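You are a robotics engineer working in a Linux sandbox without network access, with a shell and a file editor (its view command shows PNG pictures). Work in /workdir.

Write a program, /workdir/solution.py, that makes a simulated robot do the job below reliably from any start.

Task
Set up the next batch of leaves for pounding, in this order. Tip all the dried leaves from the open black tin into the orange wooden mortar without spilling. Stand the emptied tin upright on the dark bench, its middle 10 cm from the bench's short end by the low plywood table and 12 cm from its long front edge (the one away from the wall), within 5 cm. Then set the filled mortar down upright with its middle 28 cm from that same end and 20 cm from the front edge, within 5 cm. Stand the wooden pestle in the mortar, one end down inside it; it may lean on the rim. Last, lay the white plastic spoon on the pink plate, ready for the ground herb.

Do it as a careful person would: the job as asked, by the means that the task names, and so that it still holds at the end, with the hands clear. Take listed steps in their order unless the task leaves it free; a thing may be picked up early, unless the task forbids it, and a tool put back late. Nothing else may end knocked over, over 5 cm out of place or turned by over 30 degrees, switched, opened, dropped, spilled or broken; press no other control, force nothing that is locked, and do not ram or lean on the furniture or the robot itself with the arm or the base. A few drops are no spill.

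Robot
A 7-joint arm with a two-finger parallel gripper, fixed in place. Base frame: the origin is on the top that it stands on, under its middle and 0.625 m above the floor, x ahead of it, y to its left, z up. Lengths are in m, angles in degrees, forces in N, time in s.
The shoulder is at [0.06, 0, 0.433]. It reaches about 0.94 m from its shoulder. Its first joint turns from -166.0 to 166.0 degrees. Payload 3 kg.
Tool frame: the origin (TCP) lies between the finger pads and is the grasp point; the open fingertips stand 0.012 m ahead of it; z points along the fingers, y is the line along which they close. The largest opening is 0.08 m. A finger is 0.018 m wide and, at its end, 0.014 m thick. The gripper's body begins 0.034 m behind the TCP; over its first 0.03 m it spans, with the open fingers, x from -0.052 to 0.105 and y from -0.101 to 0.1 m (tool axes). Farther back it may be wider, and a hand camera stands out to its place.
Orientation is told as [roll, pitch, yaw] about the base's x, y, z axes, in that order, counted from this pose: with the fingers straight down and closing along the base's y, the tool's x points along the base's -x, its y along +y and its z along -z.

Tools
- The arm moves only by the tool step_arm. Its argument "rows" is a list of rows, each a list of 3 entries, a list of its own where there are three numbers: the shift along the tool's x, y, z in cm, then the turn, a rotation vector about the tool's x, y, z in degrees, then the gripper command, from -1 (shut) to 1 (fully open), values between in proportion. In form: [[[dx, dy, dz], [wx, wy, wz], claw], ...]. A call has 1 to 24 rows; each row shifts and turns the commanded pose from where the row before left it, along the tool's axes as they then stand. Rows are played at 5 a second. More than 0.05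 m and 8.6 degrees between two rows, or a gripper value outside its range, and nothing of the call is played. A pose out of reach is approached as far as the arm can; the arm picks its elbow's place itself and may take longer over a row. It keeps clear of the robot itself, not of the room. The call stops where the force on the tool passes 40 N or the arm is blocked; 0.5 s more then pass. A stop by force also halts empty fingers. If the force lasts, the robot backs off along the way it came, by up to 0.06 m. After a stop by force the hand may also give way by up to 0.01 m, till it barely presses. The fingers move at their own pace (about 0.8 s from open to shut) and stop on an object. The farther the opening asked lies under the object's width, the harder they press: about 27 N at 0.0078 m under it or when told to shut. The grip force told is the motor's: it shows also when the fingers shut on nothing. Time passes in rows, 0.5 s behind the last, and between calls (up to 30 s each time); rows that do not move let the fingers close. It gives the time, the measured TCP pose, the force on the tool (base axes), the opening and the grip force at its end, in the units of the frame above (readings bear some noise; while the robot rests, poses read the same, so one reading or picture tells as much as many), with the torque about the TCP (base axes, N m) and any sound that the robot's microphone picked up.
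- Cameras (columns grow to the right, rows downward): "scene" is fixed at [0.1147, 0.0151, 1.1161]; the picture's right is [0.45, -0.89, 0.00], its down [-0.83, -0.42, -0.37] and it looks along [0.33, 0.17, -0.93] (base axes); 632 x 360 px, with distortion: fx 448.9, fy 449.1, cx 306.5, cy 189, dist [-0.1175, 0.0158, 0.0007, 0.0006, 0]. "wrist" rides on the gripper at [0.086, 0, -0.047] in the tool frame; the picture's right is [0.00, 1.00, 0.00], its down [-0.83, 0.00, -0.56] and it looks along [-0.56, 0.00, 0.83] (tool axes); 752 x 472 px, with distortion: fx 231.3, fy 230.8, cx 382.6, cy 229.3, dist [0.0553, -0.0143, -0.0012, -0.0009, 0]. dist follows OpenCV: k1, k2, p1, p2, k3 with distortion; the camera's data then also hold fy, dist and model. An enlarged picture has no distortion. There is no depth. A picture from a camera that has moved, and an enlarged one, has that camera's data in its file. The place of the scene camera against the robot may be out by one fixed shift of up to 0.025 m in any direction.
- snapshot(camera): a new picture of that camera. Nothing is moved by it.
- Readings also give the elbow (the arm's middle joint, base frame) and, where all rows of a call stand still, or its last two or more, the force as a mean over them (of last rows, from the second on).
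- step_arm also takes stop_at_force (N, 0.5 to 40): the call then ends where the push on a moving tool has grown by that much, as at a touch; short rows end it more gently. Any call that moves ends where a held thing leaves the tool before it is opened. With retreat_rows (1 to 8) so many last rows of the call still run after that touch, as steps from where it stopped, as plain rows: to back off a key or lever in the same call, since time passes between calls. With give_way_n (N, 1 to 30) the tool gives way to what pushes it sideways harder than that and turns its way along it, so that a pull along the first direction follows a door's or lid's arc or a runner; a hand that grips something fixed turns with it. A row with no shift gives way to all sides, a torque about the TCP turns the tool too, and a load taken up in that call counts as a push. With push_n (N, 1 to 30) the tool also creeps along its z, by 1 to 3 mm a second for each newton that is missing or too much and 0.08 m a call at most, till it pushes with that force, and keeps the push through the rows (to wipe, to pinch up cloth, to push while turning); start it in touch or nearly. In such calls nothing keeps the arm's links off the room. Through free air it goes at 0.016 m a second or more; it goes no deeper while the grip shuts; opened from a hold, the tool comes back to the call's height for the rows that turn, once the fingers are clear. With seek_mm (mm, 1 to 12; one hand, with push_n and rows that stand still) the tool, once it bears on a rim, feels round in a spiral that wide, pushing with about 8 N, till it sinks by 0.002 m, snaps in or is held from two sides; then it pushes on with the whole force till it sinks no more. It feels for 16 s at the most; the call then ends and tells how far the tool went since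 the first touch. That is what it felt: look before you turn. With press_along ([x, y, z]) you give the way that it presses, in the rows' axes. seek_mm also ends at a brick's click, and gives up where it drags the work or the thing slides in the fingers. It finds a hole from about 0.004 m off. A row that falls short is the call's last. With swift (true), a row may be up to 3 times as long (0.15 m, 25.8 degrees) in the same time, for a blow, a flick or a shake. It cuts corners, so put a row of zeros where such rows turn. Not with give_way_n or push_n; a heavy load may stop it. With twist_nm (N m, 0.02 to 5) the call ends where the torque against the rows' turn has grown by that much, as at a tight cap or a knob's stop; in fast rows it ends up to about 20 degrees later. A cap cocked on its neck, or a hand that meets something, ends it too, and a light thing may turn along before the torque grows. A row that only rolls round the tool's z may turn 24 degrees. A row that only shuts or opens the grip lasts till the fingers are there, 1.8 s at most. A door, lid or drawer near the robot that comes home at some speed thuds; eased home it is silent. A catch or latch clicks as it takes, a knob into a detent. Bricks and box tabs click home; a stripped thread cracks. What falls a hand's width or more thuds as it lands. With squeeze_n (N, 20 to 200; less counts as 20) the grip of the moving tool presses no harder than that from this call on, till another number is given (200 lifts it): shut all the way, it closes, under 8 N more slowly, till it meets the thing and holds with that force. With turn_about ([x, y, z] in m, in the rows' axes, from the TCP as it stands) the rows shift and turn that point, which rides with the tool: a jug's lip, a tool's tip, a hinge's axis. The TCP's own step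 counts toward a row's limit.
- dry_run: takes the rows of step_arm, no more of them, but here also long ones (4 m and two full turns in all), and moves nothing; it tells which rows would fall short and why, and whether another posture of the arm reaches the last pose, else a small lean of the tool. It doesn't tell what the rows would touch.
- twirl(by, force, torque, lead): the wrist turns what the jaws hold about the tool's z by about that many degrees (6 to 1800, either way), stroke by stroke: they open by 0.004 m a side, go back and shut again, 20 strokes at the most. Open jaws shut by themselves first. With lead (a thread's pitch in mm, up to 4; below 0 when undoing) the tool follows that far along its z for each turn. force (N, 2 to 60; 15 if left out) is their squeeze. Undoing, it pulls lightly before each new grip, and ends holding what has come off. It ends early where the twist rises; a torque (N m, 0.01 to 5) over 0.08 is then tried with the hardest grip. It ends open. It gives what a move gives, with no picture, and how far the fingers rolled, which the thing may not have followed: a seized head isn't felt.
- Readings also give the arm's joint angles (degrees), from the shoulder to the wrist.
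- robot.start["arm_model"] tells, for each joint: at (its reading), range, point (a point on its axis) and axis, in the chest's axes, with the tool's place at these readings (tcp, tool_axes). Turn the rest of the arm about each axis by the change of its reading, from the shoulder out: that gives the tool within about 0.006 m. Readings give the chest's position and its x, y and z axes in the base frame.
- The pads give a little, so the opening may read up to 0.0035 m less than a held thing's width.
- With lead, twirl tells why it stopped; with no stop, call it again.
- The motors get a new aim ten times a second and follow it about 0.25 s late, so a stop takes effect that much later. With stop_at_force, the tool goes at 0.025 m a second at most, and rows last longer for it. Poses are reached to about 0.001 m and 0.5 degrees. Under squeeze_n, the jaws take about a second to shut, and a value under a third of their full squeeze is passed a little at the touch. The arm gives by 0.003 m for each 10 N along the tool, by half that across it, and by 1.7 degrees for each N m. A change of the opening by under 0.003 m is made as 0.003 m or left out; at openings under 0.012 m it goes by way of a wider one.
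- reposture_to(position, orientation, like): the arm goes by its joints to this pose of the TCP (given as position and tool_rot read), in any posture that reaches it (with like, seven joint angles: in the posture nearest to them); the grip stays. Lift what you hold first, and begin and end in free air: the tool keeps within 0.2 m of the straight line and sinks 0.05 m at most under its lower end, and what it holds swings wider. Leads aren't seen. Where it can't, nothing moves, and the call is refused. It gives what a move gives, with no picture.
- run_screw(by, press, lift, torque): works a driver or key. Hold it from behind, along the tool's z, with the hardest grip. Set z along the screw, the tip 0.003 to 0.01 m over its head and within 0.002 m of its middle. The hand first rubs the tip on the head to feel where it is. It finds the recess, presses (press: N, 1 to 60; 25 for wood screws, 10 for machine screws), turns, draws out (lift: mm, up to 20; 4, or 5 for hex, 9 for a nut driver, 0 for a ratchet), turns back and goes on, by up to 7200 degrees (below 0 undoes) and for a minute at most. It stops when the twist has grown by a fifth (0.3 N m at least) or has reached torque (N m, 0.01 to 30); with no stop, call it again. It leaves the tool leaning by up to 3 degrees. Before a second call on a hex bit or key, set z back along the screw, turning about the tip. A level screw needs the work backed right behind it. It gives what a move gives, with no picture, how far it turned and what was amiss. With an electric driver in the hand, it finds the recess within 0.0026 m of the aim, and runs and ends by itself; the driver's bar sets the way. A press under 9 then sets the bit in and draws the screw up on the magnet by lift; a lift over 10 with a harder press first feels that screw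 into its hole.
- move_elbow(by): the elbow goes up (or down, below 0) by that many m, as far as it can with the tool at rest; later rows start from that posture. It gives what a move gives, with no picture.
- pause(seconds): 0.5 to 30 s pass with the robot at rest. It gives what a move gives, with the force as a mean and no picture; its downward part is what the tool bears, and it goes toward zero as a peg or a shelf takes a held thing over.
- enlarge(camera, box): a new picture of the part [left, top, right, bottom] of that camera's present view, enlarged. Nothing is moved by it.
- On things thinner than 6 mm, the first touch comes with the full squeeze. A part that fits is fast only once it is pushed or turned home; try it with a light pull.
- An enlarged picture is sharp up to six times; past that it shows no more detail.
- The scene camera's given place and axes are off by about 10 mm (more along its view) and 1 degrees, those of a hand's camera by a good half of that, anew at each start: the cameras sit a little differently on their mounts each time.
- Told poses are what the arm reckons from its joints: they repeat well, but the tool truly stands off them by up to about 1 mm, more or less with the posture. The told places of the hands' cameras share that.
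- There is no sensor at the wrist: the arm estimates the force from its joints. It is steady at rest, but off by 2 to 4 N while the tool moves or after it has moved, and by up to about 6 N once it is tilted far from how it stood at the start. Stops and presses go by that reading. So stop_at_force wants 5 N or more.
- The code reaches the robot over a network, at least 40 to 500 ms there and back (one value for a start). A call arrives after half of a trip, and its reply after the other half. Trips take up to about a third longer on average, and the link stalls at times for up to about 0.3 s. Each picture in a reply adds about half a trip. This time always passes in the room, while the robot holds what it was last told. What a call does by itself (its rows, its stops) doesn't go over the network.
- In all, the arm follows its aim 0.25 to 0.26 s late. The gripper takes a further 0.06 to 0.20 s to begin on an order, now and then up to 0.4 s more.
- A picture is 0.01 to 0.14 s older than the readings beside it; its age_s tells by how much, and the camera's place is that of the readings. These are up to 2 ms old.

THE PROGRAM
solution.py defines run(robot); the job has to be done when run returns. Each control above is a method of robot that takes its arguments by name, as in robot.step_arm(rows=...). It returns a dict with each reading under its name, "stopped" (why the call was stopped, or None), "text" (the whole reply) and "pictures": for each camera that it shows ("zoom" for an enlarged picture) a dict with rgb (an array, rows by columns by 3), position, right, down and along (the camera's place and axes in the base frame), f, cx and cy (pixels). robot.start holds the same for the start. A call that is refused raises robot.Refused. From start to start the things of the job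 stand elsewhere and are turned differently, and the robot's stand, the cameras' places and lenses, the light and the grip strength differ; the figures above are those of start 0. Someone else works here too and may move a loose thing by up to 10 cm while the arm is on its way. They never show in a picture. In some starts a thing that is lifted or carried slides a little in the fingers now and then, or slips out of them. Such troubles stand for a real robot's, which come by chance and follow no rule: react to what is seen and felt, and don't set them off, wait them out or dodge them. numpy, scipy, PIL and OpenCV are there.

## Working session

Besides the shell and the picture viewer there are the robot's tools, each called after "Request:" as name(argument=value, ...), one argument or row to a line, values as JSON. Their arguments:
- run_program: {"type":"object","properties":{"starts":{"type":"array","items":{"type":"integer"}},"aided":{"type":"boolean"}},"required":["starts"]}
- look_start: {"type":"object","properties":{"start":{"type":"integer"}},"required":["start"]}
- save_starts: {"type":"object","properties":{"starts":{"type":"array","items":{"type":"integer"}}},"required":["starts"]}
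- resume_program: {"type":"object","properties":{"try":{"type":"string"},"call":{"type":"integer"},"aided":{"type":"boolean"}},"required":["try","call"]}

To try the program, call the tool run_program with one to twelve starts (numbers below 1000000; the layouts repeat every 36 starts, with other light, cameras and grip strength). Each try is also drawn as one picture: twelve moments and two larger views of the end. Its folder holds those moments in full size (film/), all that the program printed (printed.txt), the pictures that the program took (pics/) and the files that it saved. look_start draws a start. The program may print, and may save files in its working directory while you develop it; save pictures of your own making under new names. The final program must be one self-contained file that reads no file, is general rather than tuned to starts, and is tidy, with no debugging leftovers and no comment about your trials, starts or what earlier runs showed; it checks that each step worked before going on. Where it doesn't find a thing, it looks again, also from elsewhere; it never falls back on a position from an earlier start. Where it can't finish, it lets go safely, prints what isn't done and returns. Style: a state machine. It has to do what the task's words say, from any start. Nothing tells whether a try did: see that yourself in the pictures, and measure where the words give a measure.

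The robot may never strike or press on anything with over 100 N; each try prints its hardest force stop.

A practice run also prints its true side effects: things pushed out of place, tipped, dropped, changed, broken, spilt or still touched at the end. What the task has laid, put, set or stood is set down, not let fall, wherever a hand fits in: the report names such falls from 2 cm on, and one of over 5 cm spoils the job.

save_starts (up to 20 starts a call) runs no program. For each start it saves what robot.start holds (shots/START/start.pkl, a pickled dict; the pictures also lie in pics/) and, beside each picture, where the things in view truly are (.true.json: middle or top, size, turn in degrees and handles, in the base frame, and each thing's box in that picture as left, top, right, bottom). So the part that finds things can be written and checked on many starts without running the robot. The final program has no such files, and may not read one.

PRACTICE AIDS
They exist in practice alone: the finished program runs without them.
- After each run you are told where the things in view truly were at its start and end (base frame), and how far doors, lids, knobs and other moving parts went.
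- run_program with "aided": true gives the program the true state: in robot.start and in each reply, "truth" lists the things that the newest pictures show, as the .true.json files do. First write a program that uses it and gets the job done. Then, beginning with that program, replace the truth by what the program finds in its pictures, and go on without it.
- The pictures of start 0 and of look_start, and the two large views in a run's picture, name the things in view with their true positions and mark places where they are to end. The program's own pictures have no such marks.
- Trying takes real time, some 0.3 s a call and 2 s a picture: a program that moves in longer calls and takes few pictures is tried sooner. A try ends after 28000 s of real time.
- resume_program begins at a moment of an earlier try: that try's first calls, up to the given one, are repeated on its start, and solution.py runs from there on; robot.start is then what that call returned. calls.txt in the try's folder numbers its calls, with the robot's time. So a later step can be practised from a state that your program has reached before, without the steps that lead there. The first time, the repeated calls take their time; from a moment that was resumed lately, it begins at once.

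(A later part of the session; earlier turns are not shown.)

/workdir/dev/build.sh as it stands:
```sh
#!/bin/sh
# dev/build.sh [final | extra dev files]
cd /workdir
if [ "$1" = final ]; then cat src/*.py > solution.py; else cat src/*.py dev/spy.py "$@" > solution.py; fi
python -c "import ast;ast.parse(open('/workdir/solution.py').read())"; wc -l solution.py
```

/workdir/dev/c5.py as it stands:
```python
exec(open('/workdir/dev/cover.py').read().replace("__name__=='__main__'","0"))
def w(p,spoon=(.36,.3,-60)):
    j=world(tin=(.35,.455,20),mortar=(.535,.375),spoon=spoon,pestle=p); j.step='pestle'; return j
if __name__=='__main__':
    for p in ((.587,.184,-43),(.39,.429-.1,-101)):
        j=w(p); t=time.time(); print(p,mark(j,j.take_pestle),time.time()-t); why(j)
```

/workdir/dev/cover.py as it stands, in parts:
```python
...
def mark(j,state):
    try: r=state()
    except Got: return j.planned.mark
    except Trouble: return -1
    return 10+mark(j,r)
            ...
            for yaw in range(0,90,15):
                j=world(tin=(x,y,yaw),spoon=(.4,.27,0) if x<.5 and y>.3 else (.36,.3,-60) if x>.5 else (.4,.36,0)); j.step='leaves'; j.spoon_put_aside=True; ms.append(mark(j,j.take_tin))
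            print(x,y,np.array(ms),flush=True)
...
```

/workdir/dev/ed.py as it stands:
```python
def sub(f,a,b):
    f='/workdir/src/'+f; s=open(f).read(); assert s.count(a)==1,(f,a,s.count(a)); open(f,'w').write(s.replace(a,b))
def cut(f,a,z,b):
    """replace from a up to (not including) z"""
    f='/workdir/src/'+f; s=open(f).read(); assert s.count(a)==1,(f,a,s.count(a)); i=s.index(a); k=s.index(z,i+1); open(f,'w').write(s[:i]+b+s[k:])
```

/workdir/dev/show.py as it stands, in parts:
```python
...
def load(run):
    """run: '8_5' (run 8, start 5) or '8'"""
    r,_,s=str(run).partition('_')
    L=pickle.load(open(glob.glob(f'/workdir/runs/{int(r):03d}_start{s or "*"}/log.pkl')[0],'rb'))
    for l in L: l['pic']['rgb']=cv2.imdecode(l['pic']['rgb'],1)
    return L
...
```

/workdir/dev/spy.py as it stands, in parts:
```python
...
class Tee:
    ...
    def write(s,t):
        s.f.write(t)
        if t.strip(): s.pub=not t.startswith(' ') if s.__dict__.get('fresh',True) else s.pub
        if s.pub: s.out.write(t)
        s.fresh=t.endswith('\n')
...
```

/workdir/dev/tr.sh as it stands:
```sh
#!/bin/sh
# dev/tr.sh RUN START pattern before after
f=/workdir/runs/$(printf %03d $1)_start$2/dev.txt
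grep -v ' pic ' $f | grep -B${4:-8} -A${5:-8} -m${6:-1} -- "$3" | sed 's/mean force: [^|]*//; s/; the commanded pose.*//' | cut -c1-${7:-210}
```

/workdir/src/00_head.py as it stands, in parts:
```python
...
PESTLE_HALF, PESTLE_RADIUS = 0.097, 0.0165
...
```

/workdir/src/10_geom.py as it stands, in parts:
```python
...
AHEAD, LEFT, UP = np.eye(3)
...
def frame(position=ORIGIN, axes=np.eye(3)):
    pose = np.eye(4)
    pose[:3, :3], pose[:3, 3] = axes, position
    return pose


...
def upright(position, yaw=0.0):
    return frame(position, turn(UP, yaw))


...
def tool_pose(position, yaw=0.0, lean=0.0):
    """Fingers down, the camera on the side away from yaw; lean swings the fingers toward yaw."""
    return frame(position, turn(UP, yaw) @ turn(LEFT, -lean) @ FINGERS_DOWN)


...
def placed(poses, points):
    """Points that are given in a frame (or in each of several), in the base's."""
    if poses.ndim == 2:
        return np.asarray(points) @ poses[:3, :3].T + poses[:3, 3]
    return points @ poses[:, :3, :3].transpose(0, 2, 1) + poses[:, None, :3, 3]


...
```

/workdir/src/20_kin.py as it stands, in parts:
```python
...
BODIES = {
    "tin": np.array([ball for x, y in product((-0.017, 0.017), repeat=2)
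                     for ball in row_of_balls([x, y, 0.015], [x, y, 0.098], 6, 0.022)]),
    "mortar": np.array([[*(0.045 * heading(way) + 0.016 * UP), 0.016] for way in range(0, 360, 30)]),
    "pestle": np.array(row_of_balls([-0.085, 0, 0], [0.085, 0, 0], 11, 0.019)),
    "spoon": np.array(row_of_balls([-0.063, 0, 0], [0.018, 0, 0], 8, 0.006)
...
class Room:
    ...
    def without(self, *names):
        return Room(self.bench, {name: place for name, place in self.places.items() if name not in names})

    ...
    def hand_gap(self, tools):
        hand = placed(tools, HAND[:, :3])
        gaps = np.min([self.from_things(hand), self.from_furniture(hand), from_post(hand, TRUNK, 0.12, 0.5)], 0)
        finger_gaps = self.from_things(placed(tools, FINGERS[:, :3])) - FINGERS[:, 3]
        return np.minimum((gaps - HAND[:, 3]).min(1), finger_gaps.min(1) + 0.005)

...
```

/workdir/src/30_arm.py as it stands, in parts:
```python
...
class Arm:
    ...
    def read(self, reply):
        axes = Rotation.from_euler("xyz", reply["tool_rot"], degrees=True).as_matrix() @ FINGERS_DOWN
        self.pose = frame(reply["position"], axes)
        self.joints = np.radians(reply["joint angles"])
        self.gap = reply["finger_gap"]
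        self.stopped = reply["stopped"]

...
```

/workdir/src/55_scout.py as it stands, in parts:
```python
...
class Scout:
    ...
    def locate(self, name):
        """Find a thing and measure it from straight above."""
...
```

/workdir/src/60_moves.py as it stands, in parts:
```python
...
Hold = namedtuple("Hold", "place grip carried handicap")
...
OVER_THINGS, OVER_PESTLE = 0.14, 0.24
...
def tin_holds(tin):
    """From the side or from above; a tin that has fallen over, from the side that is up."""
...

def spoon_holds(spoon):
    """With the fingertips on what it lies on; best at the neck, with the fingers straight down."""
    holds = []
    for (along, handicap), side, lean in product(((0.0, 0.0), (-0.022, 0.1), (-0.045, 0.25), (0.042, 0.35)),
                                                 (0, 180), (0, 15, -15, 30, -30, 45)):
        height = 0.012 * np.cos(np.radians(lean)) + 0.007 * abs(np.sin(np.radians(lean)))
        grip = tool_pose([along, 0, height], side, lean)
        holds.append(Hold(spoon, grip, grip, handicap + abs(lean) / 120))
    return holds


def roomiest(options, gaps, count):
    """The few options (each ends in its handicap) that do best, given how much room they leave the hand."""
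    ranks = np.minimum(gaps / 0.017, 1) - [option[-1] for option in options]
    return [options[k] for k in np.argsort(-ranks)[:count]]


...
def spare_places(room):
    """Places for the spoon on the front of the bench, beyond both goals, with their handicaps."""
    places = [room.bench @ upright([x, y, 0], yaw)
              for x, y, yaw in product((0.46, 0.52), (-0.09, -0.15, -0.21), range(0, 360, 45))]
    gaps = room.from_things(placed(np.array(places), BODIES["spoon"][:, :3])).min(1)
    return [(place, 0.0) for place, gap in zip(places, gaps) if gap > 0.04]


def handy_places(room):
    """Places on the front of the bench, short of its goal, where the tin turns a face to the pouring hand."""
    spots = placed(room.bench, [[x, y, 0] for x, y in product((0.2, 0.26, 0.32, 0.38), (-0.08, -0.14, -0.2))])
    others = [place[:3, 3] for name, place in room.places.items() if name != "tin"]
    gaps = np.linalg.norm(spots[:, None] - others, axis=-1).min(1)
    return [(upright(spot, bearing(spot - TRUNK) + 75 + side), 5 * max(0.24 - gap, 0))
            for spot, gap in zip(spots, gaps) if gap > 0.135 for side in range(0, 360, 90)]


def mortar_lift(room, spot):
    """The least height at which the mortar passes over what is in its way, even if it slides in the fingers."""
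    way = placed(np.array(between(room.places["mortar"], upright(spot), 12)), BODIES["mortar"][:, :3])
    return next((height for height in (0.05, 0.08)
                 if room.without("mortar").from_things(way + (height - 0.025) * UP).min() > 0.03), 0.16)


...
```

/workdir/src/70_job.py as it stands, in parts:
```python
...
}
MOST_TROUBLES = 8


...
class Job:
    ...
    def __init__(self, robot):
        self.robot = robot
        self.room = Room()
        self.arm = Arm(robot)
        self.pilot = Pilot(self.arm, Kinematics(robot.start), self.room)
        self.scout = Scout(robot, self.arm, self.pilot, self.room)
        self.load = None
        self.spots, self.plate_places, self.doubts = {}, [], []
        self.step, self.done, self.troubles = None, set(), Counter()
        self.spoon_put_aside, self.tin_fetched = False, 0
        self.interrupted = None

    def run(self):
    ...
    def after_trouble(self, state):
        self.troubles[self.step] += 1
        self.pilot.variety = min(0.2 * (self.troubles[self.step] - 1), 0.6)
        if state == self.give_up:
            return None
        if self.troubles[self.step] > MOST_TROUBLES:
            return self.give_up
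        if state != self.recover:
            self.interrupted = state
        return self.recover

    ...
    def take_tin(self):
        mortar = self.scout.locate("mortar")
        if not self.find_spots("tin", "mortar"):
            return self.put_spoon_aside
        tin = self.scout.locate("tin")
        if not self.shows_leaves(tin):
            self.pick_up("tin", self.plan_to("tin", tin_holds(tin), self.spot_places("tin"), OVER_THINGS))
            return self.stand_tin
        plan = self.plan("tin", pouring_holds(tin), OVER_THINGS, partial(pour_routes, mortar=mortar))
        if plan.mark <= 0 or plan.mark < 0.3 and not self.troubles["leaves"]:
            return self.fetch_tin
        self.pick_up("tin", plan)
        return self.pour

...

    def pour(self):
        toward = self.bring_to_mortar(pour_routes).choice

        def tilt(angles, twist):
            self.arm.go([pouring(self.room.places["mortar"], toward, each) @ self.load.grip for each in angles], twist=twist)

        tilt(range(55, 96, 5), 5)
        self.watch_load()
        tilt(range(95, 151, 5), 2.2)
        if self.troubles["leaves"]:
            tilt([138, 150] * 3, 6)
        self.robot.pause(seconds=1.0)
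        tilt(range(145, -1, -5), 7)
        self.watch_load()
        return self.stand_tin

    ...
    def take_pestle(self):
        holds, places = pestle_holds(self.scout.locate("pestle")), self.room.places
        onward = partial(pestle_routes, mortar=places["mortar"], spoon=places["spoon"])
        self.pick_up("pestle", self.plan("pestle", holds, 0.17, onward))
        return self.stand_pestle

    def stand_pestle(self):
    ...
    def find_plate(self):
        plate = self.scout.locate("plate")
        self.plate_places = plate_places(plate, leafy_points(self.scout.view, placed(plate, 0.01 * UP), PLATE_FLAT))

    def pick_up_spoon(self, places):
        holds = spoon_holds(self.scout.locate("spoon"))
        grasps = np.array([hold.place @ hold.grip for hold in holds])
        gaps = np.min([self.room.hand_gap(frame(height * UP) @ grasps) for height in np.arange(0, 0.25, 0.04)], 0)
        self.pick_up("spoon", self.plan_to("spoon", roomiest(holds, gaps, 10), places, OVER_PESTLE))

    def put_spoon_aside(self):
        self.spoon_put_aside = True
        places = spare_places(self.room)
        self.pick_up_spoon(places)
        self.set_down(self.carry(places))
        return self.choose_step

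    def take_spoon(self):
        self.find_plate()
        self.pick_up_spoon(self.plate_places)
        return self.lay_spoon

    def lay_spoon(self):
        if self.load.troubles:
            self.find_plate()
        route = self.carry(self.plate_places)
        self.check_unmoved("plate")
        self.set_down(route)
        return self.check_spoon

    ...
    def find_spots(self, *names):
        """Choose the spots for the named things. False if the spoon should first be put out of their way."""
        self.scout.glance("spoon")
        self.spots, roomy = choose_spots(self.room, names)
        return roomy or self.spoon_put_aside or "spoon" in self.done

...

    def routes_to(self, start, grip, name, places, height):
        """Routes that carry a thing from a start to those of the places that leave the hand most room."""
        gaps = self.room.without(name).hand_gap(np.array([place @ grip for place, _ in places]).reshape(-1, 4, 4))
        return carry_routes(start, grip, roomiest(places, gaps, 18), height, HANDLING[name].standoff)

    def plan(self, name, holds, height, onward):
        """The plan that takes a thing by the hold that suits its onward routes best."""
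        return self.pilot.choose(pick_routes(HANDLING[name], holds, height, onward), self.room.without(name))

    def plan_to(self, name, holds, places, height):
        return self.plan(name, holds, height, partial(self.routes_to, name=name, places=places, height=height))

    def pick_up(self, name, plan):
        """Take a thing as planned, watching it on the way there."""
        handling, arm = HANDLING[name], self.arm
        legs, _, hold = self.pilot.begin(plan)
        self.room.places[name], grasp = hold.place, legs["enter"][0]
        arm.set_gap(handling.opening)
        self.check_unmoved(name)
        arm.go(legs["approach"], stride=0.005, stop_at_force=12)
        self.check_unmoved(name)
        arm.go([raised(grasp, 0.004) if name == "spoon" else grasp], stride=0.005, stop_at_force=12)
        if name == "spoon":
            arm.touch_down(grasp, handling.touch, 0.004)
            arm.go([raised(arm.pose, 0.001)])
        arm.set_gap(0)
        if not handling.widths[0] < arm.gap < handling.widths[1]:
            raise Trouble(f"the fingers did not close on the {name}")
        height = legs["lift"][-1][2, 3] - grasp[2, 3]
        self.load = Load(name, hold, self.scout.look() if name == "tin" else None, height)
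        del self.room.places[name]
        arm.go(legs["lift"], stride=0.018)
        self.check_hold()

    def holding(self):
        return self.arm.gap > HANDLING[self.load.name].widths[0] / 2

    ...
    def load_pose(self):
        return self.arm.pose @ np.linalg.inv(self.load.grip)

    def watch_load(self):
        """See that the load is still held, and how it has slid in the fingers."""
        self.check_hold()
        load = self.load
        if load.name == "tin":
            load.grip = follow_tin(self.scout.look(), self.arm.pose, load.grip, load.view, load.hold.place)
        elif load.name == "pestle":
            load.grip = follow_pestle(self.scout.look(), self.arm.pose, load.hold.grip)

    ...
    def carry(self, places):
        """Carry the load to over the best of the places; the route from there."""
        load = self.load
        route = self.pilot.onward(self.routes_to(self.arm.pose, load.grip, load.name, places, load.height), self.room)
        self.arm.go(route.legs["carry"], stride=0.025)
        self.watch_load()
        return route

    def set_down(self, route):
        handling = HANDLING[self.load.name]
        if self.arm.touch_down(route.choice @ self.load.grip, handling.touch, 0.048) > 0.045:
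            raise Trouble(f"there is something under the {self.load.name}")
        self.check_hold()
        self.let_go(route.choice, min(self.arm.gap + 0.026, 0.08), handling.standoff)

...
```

```bash
cd /workdir; cat > /tmp/e.py <<'E'
exec(open('/workdir/dev/ed.py').read())
f='70_job.py'
sub(f,'MOST_TROUBLES = 8\n','MOST_TROUBLES, MOST_FETCHES = 8, 3\n')
sub(f,'''        self.spoon_put_aside, self.tin_fetched = False, 0
        self.interrupted = None
''','''        self.fetches, self.poured = Counter(), False
        self.interrupted = None
''')
sub(f,'''        self.troubles[self.step] += 1
        self.pilot.variety = min(0.2 * (self.troubles[self.step] - 1), 0.6)
''','''        """A slip says little against the way a step was tried, so it counts less than other troubles."""
        slipped = self.load is not None and not self.holding()
        self.troubles[self.step] += 0.4 if slipped else 1
        self.pilot.variety = np.clip(0.2 * (self.troubles[self.step] - 1), 0, 0.6)
''')
cut(f,'''        if plan.mark <= 0 or plan.mark < 0.3 and not''','    def pour(self):','''        if self.awkward("tin", plan):
            return self.fetch_tin
        self.pick_up("tin", plan)
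        return self.pour

    def fetch_tin(self):
        """The arm can't pour with any hold on the tin as it stands, so stand it where it can."""
        self.fetch("tin", tin_holds(self.room.places["tin"]), handy_tin_places(self.room), OVER_THINGS)
        return self.take_tin

''')
sub(f,'''        if self.troubles["leaves"]:
            tilt([138, 150] * 3, 6)
''','''        if self.poured:
            tilt([138, 150] * 3, 6)
        self.poured = True
''')
sub(f,'''        self.pick_up("pestle", self.plan("pestle", holds, 0.17, onward))
        return self.stand_pestle
''','''        plan = self.plan("pestle", holds, 0.17, onward)
        if self.awkward("pestle", plan):
            return self.fetch_pestle
        self.pick_up("pestle", plan)
        return self.stand_pestle

    def fetch_pestle(self):
        """The hand can't get at an end of the pestle as it lies, so lay it where it can."""
        holds = self.roomy_holds("pestle", middle_holds(self.room.places["pestle"]))
        self.fetch("pestle", holds, handy_pestle_places(self.room), OVER_THINGS + 0.02)
        return self.take_pestle
''')
cut(f,'    def pick_up_spoon(self, places):','    def lay_spoon(self):','''    def put_spoon_aside(self):
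        holds = self.roomy_holds("spoon", spoon_holds(self.scout.locate("spoon")))
        self.fetch("spoon", holds, spare_places(self.room), OVER_PESTLE)
        return self.choose_step

    def take_spoon(self):
        self.find_plate()
        holds = self.roomy_holds("spoon", spoon_holds(self.scout.locate("spoon")))
        self.pick_up("spoon", self.plan_to("spoon", holds, self.plate_places, OVER_PESTLE))
        return self.lay_spoon

''')
sub(f,'return roomy or self.spoon_put_aside or "spoon" in self.done','return roomy or self.fetches["spoon"] >= 2 or "spoon" in self.done')
sub(f,'''    def routes_to(self, start''','''    def roomy_holds(self, name, holds):
        """Those of the holds that leave the hand most room on its way down."""
        grasps, room = np.array([hold.place @ hold.grip for hold in holds]), self.room.without(name)
        gaps = [room.hand_gap(frame(height * UP) @ grasps) for height in np.arange(0, 0.25, 0.04)]
        return roomiest(holds, np.min(gaps, 0), 10)

    def routes_to(self, start''')
sub(f,'''    def pick_up(self, name, plan):''','''    def awkward(self, name, plan):
        """Whether a thing had better be fetched to a handier place first."""
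        return self.fetches[name] < MOST_FETCHES and plan.mark <= (0 if self.fetches[name] else 0.25)

    def fetch(self, name, holds, places, height):
        self.fetches[name] += 1
        self.pick_up(name, self.plan_to(name, holds, places, height))
        self.set_down(self.carry(places))

    def pick_up(self, name, plan):''')
sub(f,'elif load.name == "pestle":','elif load.name == "pestle" and self.load_pose()[2, 0] > 0.5:')
f='60_moves.py'
sub(f,'def handy_places(room):','def handy_tin_places(room):')
sub(f,'''def mortar_lift(room, spot):''','''def handy_pestle_places(room):
    """Places for the pestle, along the middle of the bench, with their handicaps."""
    places = [room.bench @ upright([x, y, PESTLE_RADIUS], yaw)
              for x, y, yaw in product((0.16, 0.22, 0.28, 0.34), (-0.41, -0.37), (0, 180))]
    others = [place[:3, 3] for name, place in room.places.items() if name != "pestle"]
    lying = placed(np.array(places), BODIES["pestle"][:, :3])
    gaps = np.linalg.norm(lying[:, :, None] - others, axis=-1).min((1, 2))
    return [(place, 5 * max(0.2 - gap, 0)) for place, gap in zip(places, gaps) if gap > 0.1]


def mortar_lift(room, spot):''')
sub(f,'''def spoon_holds(spoon):''','''def middle_holds(pestle):
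    """Anywhere about the pestle's middle, only to move it."""
    holds = []
    for along, side, lean in product((0.0, -0.03, 0.03), (0, 180), (0, 20, -20, 40)):
        grip = tool_pose([along, 0, 0], side, lean)
        holds.append(Hold(pestle, grip, grip, 5 * abs(along) + abs(lean) / 120))
    return holds


def spoon_holds(spoon):''')
s=open('/workdir/dev/cover.py').read().replace('j.spoon_put_aside=True','j.fetches["spoon"]=2'); open('/workdir/dev/cover.py','w').write(s)
E
python /tmp/e.py; cat > /tmp/a.py <<'E'
exec(open('/workdir/dev/c5.py').read().replace("if __name__=='__main__':","if 0:"))
print('yaw  ',np.arange(0,180,30))
for x,y in ((.587,.184),(.6,.24),(.5,.26),(.66,.3),(.68,.12),(.66,.06),(.44,.25),(.68,.4),(.45,.1)):
    ms=[]
    for yaw in range(0,180,30):
        j=w((x,y,yaw+16)); ms.append(mark(j,j.take_pestle))
    print(x,y,np.array(ms).round(2),flush=True)
E
python /tmp/a.py
```

```text
yaw   [  0  30  60  90 120 150]
0.587 0.184 [ 0.64  0.42  0.34  0.34 11.    0.49]
0.6 0.24 [0.97 0.79 0.34 0.34 0.87 0.97]
0.5 0.26 [0.97 0.97 0.34 0.34 0.97 9.7 ]
0.66 0.3 [0.97 0.97 0.97 0.97 0.97 0.97]
0.68 0.12 [0.34 9.99 0.71 0.97 0.97 0.97]
0.66 0.06 [0.34 9.97 9.99 0.97 0.97 0.34]
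0.44 0.25 [0.34 0.34 0.34 0.34 0.97 0.75]
0.68 0.4 [11.   11.   11.    0.94  0.97  0.34]
0.45 0.1 [0.97 0.58 0.34 0.32 0.34 0.34]
```

```bash
cd /workdir; dev/build.sh
```

```text
1569 solution.py
```

Request:
run_program(
  starts=[83,91,99,107,115,123,57,65,73,89],
  aided=true,
)

```text
start 83: the program ran to its end; ended at 363 s after 167 calls; force stops 0; side effects: none; picture: runs/016_start83/film.png
truly, at the start (base frame, m): dried leaf tin middle [0.731, 0.374, 0.181], turned 128.0 degrees; wooden mortar middle [0.376, 0.154, 0.181], turned 180.0 degrees; bench front strip top [0.88, 0.445, 0.124], turned 180.0 degrees; wooden pestle middle [0.577, 0.137, 0.141], turned -74.0 degrees; mortar top [0.376, 0.154, 0.151], turned 180.0 degrees; plastic spoon middle [0.418, 0.311, 0.126], turned -90.0 degrees; pink plate middle [0.55, -0.075, 0.136], turned 173.0 degrees
truly, at the end (base frame, m): dried leaf tin middle [0.352, 0.454, 0.181], turned 160.0 degrees; wooden mortar middle [0.536, 0.374, 0.18], turned 130.0 degrees; bench front strip top [0.88, 0.445, 0.124], turned 180.0 degrees; wooden pestle middle [0.559, 0.358, 0.235], turned 144.0 degrees; plastic spoon middle [0.55, -0.06, 0.131], turned 146.0 degrees; pink plate middle [0.55, -0.075, 0.136], turned 173.0 degrees; lid middle [0.77, 0.21, 0.134], turned 180.0 degrees
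truly, parts that move: sealer power key slides from 0 (shut) to 2 (open) mm: -0 at the start, -0 to -0 on the way, -0 at the end; sealer jaw turns from 15 (shut) to 0 (open) degrees: 14.7 at the start, 14.7 to 14.7 on the way, 14.7 at the end; scale power key slides from 0 (shut) to 1 (open) mm: -0 at the start, -0 to -0 on the way, -0 at the end; scale tare key slides from 0 (shut) to 1 (open) mm: -0 at the start, -0 to -0 on the way, -0 at the end
The job is done.

start 91: the program ran to its end; ended at 280 s after 146 calls; force stops 0; side effects: none; picture: runs/016_start91/film.png
truly, at the start (base frame, m): dried leaf tin middle [0.645, 0.472, 0.181], turned -6.0 degrees; wooden mortar middle [0.455, 0.17, 0.181], turned 88.0 degrees; bench front strip top [0.88, 0.445, 0.124], turned 180.0 degrees; wooden pestle middle [0.577, 0.137, 0.141], turned -74.0 degrees; mortar top [0.455, 0.17, 0.151], turned 88.0 degrees; plastic spoon middle [0.393, 0.302, 0.126], turned -38.0 degrees; pink plate middle [0.55, -0.075, 0.136], turned 173.0 degrees
truly, at the end (base frame, m): dried leaf tin middle [0.35, 0.453, 0.181], turned 50.0 degrees; wooden mortar middle [0.534, 0.374, 0.18], turned 63.0 degrees; bench front strip top [0.88, 0.445, 0.124], turned 180.0 degrees; wooden pestle middle [0.561, 0.353, 0.241], turned 149.0 degrees; plastic spoon middle [0.55, -0.062, 0.131], turned -34.0 degrees; pink plate middle [0.55, -0.075, 0.136], turned 173.0 degrees; scale power key middle [0.435, 0.058, 0.137], slid to -0.0 (shut 0.0, open 0.001); lid middle [0.77, 0.21, 0.134], turned 180.0 degrees; scale tare key middle [0.399, 0.053, 0.137], slid to -0.0 (shut 0.0, open 0.001); sealer power key middle [0.298, 0.082, 0.145], slid to -0.0 (shut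 0.0, open 0.002)
truly, parts that move: sealer jaw turns from 15 (shut) to 0 (open) degrees: 14.7 at the start, 14.7 to 14.7 on the way, 14.7 at the end; scale power key slides from 0 (shut) to 1 (open) mm: -0 at the start, -0 to -0 on the way, -0 at the end; scale tare key slides from 0 (shut) to 1 (open) mm: -0 at the start, -0 to -0 on the way, -0 at the end; sealer power key slides from 0 (shut) to 2 (open) mm: -0 at the start, -0 to -0 on the way, -0 at the end
The job is done.

start 99: the program ran to its end; ended at 347 s after 144 calls; force stops 0; side effects: none; picture: runs/016_start99/film.png
truly, at the start (base frame, m): dried leaf tin middle [0.592, 0.372, 0.181], turned -55.0 degrees; wooden mortar middle [0.376, 0.154, 0.181], turned 180.0 degrees; bench front strip top [0.88, 0.445, 0.124], turned 180.0 degrees; wooden pestle middle [0.577, 0.137, 0.141], turned -74.0 degrees; mortar top [0.376, 0.154, 0.151], turned 180.0 degrees; plastic spoon middle [0.311, 0.302, 0.126], turned 93.0 degrees; pink plate middle [0.55, -0.075, 0.136], turned 173.0 degrees
truly, at the end (base frame, m): dried leaf tin middle [0.353, 0.453, 0.181], turned -20.0 degrees; wooden mortar middle [0.535, 0.375, 0.18], turned 143.0 degrees; wooden pestle middle [0.558, 0.357, 0.236], turned 153.0 degrees; plastic spoon middle [0.554, -0.063, 0.131], turned -5.0 degrees; pink plate middle [0.55, -0.078, 0.136], turned 173.0 degrees; lid middle [0.77, 0.21, 0.134], turned 180.0 degrees
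truly, parts that move: sealer power key slides from 0 (shut) to 2 (open) mm: -0 at the start, -0 to -0 on the way, -0 at the end; sealer jaw turns from 15 (shut) to 0 (open) degrees: 14.7 at the start, 14.7 to 14.7 on the way, 14.7 at the end; scale power key slides from 0 (shut) to 1 (open) mm: -0 at the start, -0 to -0 on the way, -0 at the end; scale tare key slides from 0 (shut) to 1 (open) mm: -0 at the start, -0 to -0 on the way, -0 at the end
The job is done.

start 107: the program ran to its end; ended at 315 s after 145 calls; force stops 0; side effects: none; picture: runs/016_start107/film.png
truly, at the start (base frame, m): dried leaf tin middle [0.694, 0.459, 0.181], turned 49.0 degrees; wooden mortar middle [0.376, 0.154, 0.181], turned -180.0 degrees; bench front strip top [0.88, 0.445, 0.124], turned -180.0 degrees; wooden pestle middle [0.577, 0.137, 0.141], turned -74.0 degrees; mortar top [0.376, 0.154, 0.151], turned -180.0 degrees; plastic spoon middle [0.359, 0.277, 0.126], turned -7.0 degrees; pink plate middle [0.55, -0.075, 0.136], turned 173.0 degrees; sealer power key middle [0.298, 0.082, 0.145], slid to -0.0 (shut 0.0, open 0.002); scale power key middle [0.435, 0.058, 0.137], slid to -0.0 (shut 0.0, open 0.001); sealer jaw middle [0.351, 0.044, 0.135], turned to 14.7 degrees (shut 15.0, open 0.0); pocket scale middle [0.42, 0.032, 0.132], turned -173.0 degrees; heat sealer middle [0.319, 0.052, 0.135], turned -66.0 degrees
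truly, at the end (base frame, m): dried leaf tin middle [0.351, 0.456, 0.181], turned -160.0 degrees; wooden mortar middle [0.536, 0.376, 0.18], turned 146.0 degrees; bench front strip top [0.88, 0.445, 0.124], turned -180.0 degrees; wooden pestle middle [0.559, 0.356, 0.238], turned 142.0 degrees; plastic spoon middle [0.537, -0.06, 0.131], turned 176.0 degrees; pink plate middle [0.551, -0.075, 0.136], turned 173.0 degrees; lid middle [0.77, 0.21, 0.134], turned -180.0 degrees
truly, parts that move: sealer power key slides from 0 (shut) to 2 (open) mm: -0 at the start, -0 to -0 on the way, -0 at the end; scale power key slides from 0 (shut) to 1 (open) mm: -0 at the start, -0 to -0 on the way, -0 at the end; sealer jaw turns from 15 (shut) to 0 (open) degrees: 14.7 at the start, 14.7 to 14.7 on the way, 14.7 at the end; scale tare key slides from 0 (shut) to 1 (open) mm: -0 at the start, -0 to -0 on the way, -0 at the end
The job is done.

start 115: the program ran to its end; ended at 331 s after 164 calls; force stops 0; side effects: none; picture: runs/016_start115/film.png
truly, at the start (base frame, m): dried leaf tin middle [0.64, 0.436, 0.181], turned -116.0 degrees; wooden mortar middle [0.376, 0.154, 0.181], turned -180.0 degrees; bench front strip top [0.88, 0.445, 0.124], turned -180.0 degrees; wooden pestle middle [0.577, 0.137, 0.141], turned -74.0 degrees; mortar top [0.376, 0.154, 0.151], turned -180.0 degrees; plastic spoon middle [0.437, 0.344, 0.126], turned -92.0 degrees; pink plate middle [0.55, -0.075, 0.136], turned 173.0 degrees; stacked drawstring tea bag middle [0.732, -0.09, 0.204], turned 178.0 degrees; stacked drawstring tea bag middle [0.728, -0.134, 0.202], turned 177.0 degrees; stacked drawstring tea bag middle [0.733, -0.058, 0.18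], turned 177.0 degrees; filter bag pack middle [0.396, -0.072, 0.129], turned 168.0 degrees; pocket scale middle [0.42, 0.032, 0.132], turned -173.0 degrees; scale power key middle [0.435, 0.058, 0.137], slid to -0.0 (shut 0.0, open 0.001); stacked drawstring tea bag middle [0.768, -0.059, 0.188], turned 172.0 degrees; scale tare key middle [0.399, 0.053, 0.137], slid to -0.0 (shut 0.0, open 0.001); sealed sachet middle [0.719, 0.036, 0.172], turned 176.0 degrees
truly, at the end (base frame, m): dried leaf tin middle [0.354, 0.453, 0.181], turned 0.0 degrees; wooden mortar middle [0.545, 0.376, 0.18], turned 126.0 degrees; bench front strip top [0.88, 0.445, 0.124], turned -180.0 degrees; wooden pestle middle [0.569, 0.359, 0.235], turned 144.0 degrees; plastic spoon middle [0.548, -0.059, 0.131], turned 145.0 degrees; pink plate middle [0.551, -0.075, 0.136], turned 173.0 degrees; lid middle [0.77, 0.21, 0.134], turned -180.0 degrees
truly, parts that move: scale power key slides from 0 (shut) to 1 (open) mm: -0 at the start, -0 to -0 on the way, -0 at the end; scale tare key slides from 0 (shut) to 1 (open) mm: -0 at the start, -0 to -0 on the way, -0 at the end; sealer jaw turns from 15 (shut) to 0 (open) degrees: 14.7 at the start, 14.7 to 14.7 on the way, 14.7 at the end; sealer power key slides from 0 (shut) to 2 (open) mm: -0 at the start, -0 to -0 on the way, -0 at the end
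take_spoon: the arm was stopped: stopped in row 6: the held thing left the tool; the commanded pose is now the measured one
The job is done.

start 123: the program ran to its end; ended at 278 s after 143 calls; force stops 0; side effects: none; picture: runs/016_start123/film.png
truly, at the start (base frame, m): dried leaf tin middle [0.604, 0.462, 0.181], turned -160.0 degrees; wooden mortar middle [0.376, 0.154, 0.181], turned 180.0 degrees; bench front strip top [0.88, 0.445, 0.124], turned 180.0 degrees; wooden pestle middle [0.577, 0.137, 0.141], turned -74.0 degrees; mortar top [0.376, 0.154, 0.151], turned 180.0 degrees; plastic spoon middle [0.365, 0.322, 0.126], turned 29.0 degrees; pink plate middle [0.55, -0.075, 0.136], turned 173.0 degrees
truly, at the end (base frame, m): dried leaf tin middle [0.363, 0.458, 0.181], turned -110.0 degrees; wooden mortar middle [0.536, 0.376, 0.18], turned 155.0 degrees; bench front strip top [0.88, 0.445, 0.124], turned 180.0 degrees; wooden pestle middle [0.559, 0.352, 0.24], turned 138.0 degrees; plastic spoon middle [0.551, -0.062, 0.131], turned -37.0 degrees; pink plate middle [0.551, -0.075, 0.136], turned 173.0 degrees; lid middle [0.77, 0.21, 0.134], turned 180.0 degrees
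truly, parts that move: sealer jaw turns from 15 (shut) to 0 (open) degrees: 14.7 at the start, 14.7 to 14.7 on the way, 14.7 at the end; scale power key slides from 0 (shut) to 1 (open) mm: -0 at the start, -0 to -0 on the way, -0 at the end; scale tare key slides from 0 (shut) to 1 (open) mm: -0 at the start, -0 to -0 on the way, -0 at the end; sealer power key slides from 0 (shut) to 2 (open) mm: -0 at the start, -0 to -0 on the way, -0 at the end
The job is done.

start 57: the program ran to its end; ended at 277 s after 143 calls; force stops 0; side effects: none; picture: runs/016_start57/film.png
truly, at the start (base frame, m): dried leaf tin middle [0.525, 0.494, 0.181], turned -55.0 degrees; wooden mortar middle [0.376, 0.154, 0.181], turned 180.0 degrees; bench front strip top [0.88, 0.445, 0.124], turned 180.0 degrees; wooden pestle middle [0.577, 0.137, 0.141], turned -74.0 degrees; mortar top [0.376, 0.154, 0.151], turned 180.0 degrees; plastic spoon middle [0.384, 0.314, 0.126], turned 86.0 degrees; pink plate middle [0.55, -0.075, 0.136], turned 173.0 degrees
truly, at the end (base frame, m): dried leaf tin middle [0.353, 0.454, 0.181], turned -20.0 degrees; wooden mortar middle [0.536, 0.373, 0.18], turned 150.0 degrees; bench front strip top [0.88, 0.445, 0.124], turned 180.0 degrees; wooden pestle middle [0.558, 0.351, 0.238], turned 143.0 degrees; plastic spoon middle [0.553, -0.064, 0.131], turned -36.0 degrees; pink plate middle [0.551, -0.075, 0.136], turned 173.0 degrees; lid middle [0.77, 0.21, 0.134], turned 180.0 degrees
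truly, parts that move: sealer jaw turns from 15 (shut) to 0 (open) degrees: 14.7 at the start, 14.7 to 14.7 on the way, 14.7 at the end; scale power key slides from 0 (shut) to 1 (open) mm: -0 at the start, -0 to -0 on the way, -0 at the end; scale tare key slides from 0 (shut) to 1 (open) mm: -0 at the start, -0 to -0 on the way, -0 at the end; sealer power key slides from 0 (shut) to 2 (open) mm: -0 at the start, -0 to -0 on the way, -0 at the end
The job is done.

start 65: the program ran to its end; ended at 302 s after 142 calls; force stops 0; side effects: none; picture: runs/016_start65/film.png
truly, at the start (base frame, m): dried leaf tin middle [0.328, 0.348, 0.181], turned 0.0 degrees; wooden mortar middle [0.376, 0.154, 0.181], turned 180.0 degrees; bench front strip top [0.88, 0.445, 0.124], turned 180.0 degrees; wooden pestle middle [0.577, 0.137, 0.141], turned -74.0 degrees; plastic spoon middle [0.391, 0.28, 0.126], turned 180.0 degrees; pink plate middle [0.55, -0.075, 0.136], turned 173.0 degrees
truly, at the end (base frame, m): dried leaf tin middle [0.353, 0.454, 0.181], turned -19.0 degrees; wooden mortar middle [0.538, 0.373, 0.18], turned 150.0 degrees; bench front strip top [0.88, 0.445, 0.124], turned 180.0 degrees; wooden pestle middle [0.565, 0.353, 0.244], turned 142.0 degrees; mortar top [0.538, 0.373, 0.15], turned 150.0 degrees; plastic spoon middle [0.552, -0.063, 0.131], turned -35.0 degrees; pink plate middle [0.55, -0.075, 0.136], turned 173.0 degrees; lid middle [0.77, 0.21, 0.134], turned 180.0 degrees
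truly, parts that move: sealer jaw turns from 15 (shut) to 0 (open) degrees: 14.7 at the start, 14.7 to 14.7 on the way, 14.7 at the end; scale power key slides from 0 (shut) to 1 (open) mm: -0 at the start, -0 to -0 on the way, -0 at the end; scale tare key slides from 0 (shut) to 1 (open) mm: -0 at the start, -0 to -0 on the way, -0 at the end; sealer power key slides from 0 (shut) to 2 (open) mm: -0 at the start, -0 to -0 on the way, -0 at the end
The job is done.

start 73: the program ran to its end; ended at 282 s after 143 calls; force stops 0; side effects: none; picture: runs/016_start73/film.png
truly, at the start (base frame, m): dried leaf tin middle [0.618, 0.407, 0.181], turned -152.0 degrees; wooden mortar middle [0.376, 0.154, 0.181], turned 180.0 degrees; bench front strip top [0.88, 0.445, 0.124], turned 180.0 degrees; wooden pestle middle [0.577, 0.137, 0.141], turned -74.0 degrees; mortar top [0.376, 0.154, 0.151], turned 180.0 degrees; plastic spoon middle [0.36, 0.295, 0.126], turned -43.0 degrees; pink plate middle [0.55, -0.075, 0.136], turned 173.0 degrees; filter bag pack middle [0.396, -0.072, 0.129], turned 168.0 degrees
truly, at the end (base frame, m): dried leaf tin middle [0.352, 0.454, 0.181], turned -110.0 degrees; wooden mortar middle [0.534, 0.374, 0.18], turned 146.0 degrees; wooden pestle middle [0.559, 0.356, 0.237], turned 151.0 degrees; plastic spoon middle [0.536, -0.061, 0.131], turned 173.0 degrees; pink plate middle [0.55, -0.075, 0.136], turned 173.0 degrees; lid middle [0.77, 0.21, 0.134], turned 180.0 degrees
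truly, parts that move: sealer jaw turns from 15 (shut) to 0 (open) degrees: 14.7 at the start, 14.7 to 14.7 on the way, 14.7 at the end; scale power key slides from 0 (shut) to 1 (open) mm: -0 at the start, -0 to -0 on the way, -0 at the end; scale tare key slides from 0 (shut) to 1 (open) mm: -0 at the start, -0 to -0 on the way, -0 at the end; sealer power key slides from 0 (shut) to 2 (open) mm: -0 at the start, -0 to -0 on the way, -0 at the end
The job is done.

start 89: the program ran to its end; ended at 286 s after 145 calls; force stops 0; side effects: none; picture: runs/016_start89/film.png
truly, at the start (base frame, m): dried leaf tin middle [0.644, 0.495, 0.181], turned -168.0 degrees; wooden mortar middle [0.376, 0.154, 0.181], turned -180.0 degrees; bench front strip top [0.88, 0.445, 0.124], turned -180.0 degrees; wooden pestle middle [0.577, 0.137, 0.141], turned -74.0 degrees; plastic spoon middle [0.391, 0.28, 0.126], turned 180.0 degrees; pink plate middle [0.55, -0.075, 0.136], turned 173.0 degrees
truly, at the end (base frame, m): dried leaf tin middle [0.353, 0.455, 0.181], turned -110.0 degrees; wooden mortar middle [0.534, 0.375, 0.18], turned 150.0 degrees; wooden pestle middle [0.557, 0.357, 0.236], turned 152.0 degrees; mortar top [0.534, 0.375, 0.15], turned 150.0 degrees; plastic spoon middle [0.556, -0.065, 0.131], turned -35.0 degrees; pink plate middle [0.551, -0.075, 0.136], turned 173.0 degrees; lid middle [0.77, 0.21, 0.134], turned -180.0 degrees
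truly, parts that move: sealer jaw turns from 15 (shut) to 0 (open) degrees: 14.7 at the start, 14.7 to 14.7 on the way, 14.7 at the end; scale power key slides from 0 (shut) to 1 (open) mm: -0 at the start, -0 to -0 on the way, -0 at the end; scale tare key slides from 0 (shut) to 1 (open) mm: -0 at the start, -0 to -0 on the way, -0 at the end; sealer power key slides from 0 (shut) to 2 (open) mm: -0 at the start, -0 to -0 on the way, -0 at the end
The job is done.
```

```bash
cd /workdir; for f in runs/016_start*/dev.txt; do n=$(dirname $f | cut -d/ -f2); echo "== $n $(grep 'follow_tin\|follow_pestle' $f | sed 's/  > follow_//; s/ d/ /' | tr -s ' ' | tr '\n' ';' | cut -c1-200) td: $(grep '> touch_down' $f | awk '{printf "%s ", $3}')"; grep '!!' $f | grep -v 'wooden pestle\|leaf tin\|wooden mortar' | cut -c1-140; done; dev/tr.sh 16 99 '!! .*plate' 6 4
```

```text
== 016_start107 tin [-0.5 0. 0.1] a3;tin [-1.5 0. 0.1] a3;tin [ 3. 0. -0.1] a5;tin [-0.3 0. -0.1] a0;pestle [-2. 0. 0.] a0;pestle [-2. 0. 0.] a0; td: -0.3 -0.4 5.3 0.9 1.5 
== 016_start115 tin [2. 0. 2.5] a1;tin [-0.6 0. 0.4] a2;tin [-0.8 0. 3.8] a3;tin [ 0.1 0. -0.1] a0;pestle [-4. 0. 0.] a2;pestle [-8. 0. 0.] a4; td: 1.0 -1.1 9.2 0.4 -0.3 0.3 
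   !! #129 plastic spoon [0.437, 0.344, 0.126] -> [0.437, 0.317, 0.126] yaw -87.0 tilt 4 rel [-0.009  0.     0.098] was [ 0.038 -0.001  0.02
   !! #149 plastic spoon [0.437, 0.317, 0.126] -> [0.438, 0.314, 0.366] yaw -87.0 tilt 4 rel [-0.04   0.     0.011] was [-0.043 -0.     0.01
   !! #150 plastic spoon [0.438, 0.314, 0.366] -> [0.549, -0.058, 0.369] yaw 146.0 tilt 4 rel [-0.037 -0.     0.011] was [-0.04   0.     0.0
== 016_start123 tin [-0.2 0. 0.6] a3;tin [ 0.2 0. -0.7] a0;tin [0.7 0. 0. ] a2;tin [ 0.1 0. -0. ] a1;pestle [-2. 0. 0.] a0;pestle [-2. 0. 0.] a0; td: -0.2 -0.3 4.3 -0.3 -0.0 
== 016_start57 tin [0.3 0. 4.8] a4;tin [-0.2 0. 0.2] a0;tin [-0.5 0. 0.4] a4;tin [0.4 0. 0.1] a0;pestle [-2. 0. 0.] a2;pestle [-2. 0. 0.] a0; td: 0.5 4.8 4.8 0.7 0.7 
== 016_start65 tin [-0.3 0. 1.1] a0;tin [-0.5 0. 0.9] a1;tin [ 0.9 0. -1.7] a1;tin [ 0. 0. -0.2] a0;pestle [-4. 0. 0.] a2;pestle [-4. 0. 0.] a2; td: -0.0 -0.9 5.5 0.8 1.0 
== 016_start73 tin [0.1 0. 0. ] a1;tin [ 0.3 0. -0.5] a0;tin [-0.7 0. 0.7] a1;tin [ 0.5 0. -0.2] a1;pestle [-2. 0. 0.] a2;pestle [0. 0. 0.] a0; td: 0.1 0.5 4.1 0.5 0.9 
== 016_start83 tin [ 0.9 0. -1.7] a0;tin [1.4 0. 0.5] a0;tin [ 0.6 0. -1.5] a0;tin [-0.7 0. 0.8] a1;tin [ 0.2 0. -0.1] a1;pestle [-4. 0. 0.] a2;pestle [-8. 0. 0.] a4; td: 1.6 0.3 -0.8 11.3 -0.1 -0.0 
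== 016_start89 tin [-1.1 0. 0.1] a4;tin [ 0.4 0. -0.5] a0;tin [-5.2 0. 6.4] a2;tin [ 4.4 0. -0.8] a5;pestle [-2. 0. 0.] a4;pestle [-2. 0. 0.] a4; td: 0.8 0.5 4.8 1.0 0.9 
   !! #130 plastic spoon [0.389, 0.282, 0.365] -> [0.518, 0.025, 0.37] yaw 18.0 tilt 3 rel [-0.006  0.     0.011] was [-0.     0.     0.012]
== 016_start91 tin [-2.9 0. 1. ] a1;tin [-0.6 0. 0.5] a1;tin [ 1.5 0. -1. ] a2;tin [0.7 0. 0.3] a0;pestle [-4. 0. 0.] a0;pestle [-4. 0. 0.] a2; td: 0.0 -1.1 5.8 0.3 0.6 
== 016_start99 tin [ 0.9 0. -1.2] a0;tin [1.3 0. 0.1] a0;tin [-1.7 0. 0.7] a0;tin [ 0.6 0. -0.3] a0;pestle [-4. 0. 0.] a0;pestle [-4. 0. 0.] a0; td: 0.1 2.1 7.2 -0.1 -0.7 
   !! #132 plastic spoon [0.551, -0.061, 0.37] -> [0.554, -0.061, 0.179] yaw -5.0 tilt 3 rel [-0.002  0.     0.011] was [0.001 0.    0.011]
   !! #134 pink plate [0.55, -0.075, 0.136] -> [0.55, -0.078, 0.136] yaw 173.0 tilt 0 rel [ 0.001 -0.017  0.005] was [ 0.001 -0.014  0.005]
   #130 lay_spoon.carry step19 t318 p[0.5523, -0.0615, 0.3805] F[1.3, 0.5, -0.2] gap 0.0086/40 q[-4, -5, -3, 133, 0, 53, -2] 
  > settle PLATE d0.6 a0 s0.64
   !! #132 plastic spoon [0.551, -0.061, 0.37] -> [0.554, -0.061, 0.179] yaw -5.0 tilt 3 rel [-0.002  0.     0.011] was [0.001 0.    0.011]
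   #132 lay_spoon.set_down.touch_down step11 t322 p[0.5523, -0.0609, 0.1897] F[0.5, -0.5, 1.2] gap 0.0083/40 q[-4, 17, -2, 138, 1, 25, -3] 
   #133 lay_spoon.set_down.touch_down step17 t326 p[0.5522, -0.0614, 0.1411] F[0.8, -1.0, 1.0] gap 0.0083/40 q[-6, 25, -1, 137, 2, 18, -4] stopped in row 15: the force on the tool changed by as much as was aske
  > touch_down -0.7 mm
   !! #134 pink plate [0.55, -0.075, 0.136] -> [0.55, -0.078, 0.136] yaw 173.0 tilt 0 rel [ 0.001 -0.017  0.005] was [ 0.001 -0.014  0.005]
   #134 lay_spoon.set_down.let_go.set_gap step2 t328 p[0.5522, -0.0614, 0.1412] F[0.9, -0.6, 0.5] gap 0.0342/0 q[-6, 25, -1, 137, 2, 18, -4] 
   #135 lay_spoon.set_down.let_go step7 t330 p[0.5522, -0.0612, 0.2511] F[0.5, -1.1, -1.9] gap 0.0346/0 q[-5, 8, -2, 138, 1, 33, -3] 
   #136 check_spoon.locate.look_from.reposture repo t332 p[0.6064, -0.0427, 0.3911] F[0.4, 0.9, -0.5] gap 0.0346/0 q[-2, 12, 1, 107, -11, 79, -27] 
   #137 check_spoon.locate.look_from step2 t334 p[0.6067, -0.0415, 0.3907] F[0.4, 0.9, -0.5] gap 0.0346/0 q[-2, 12, 1, 106, -11, 79, -27] 
```

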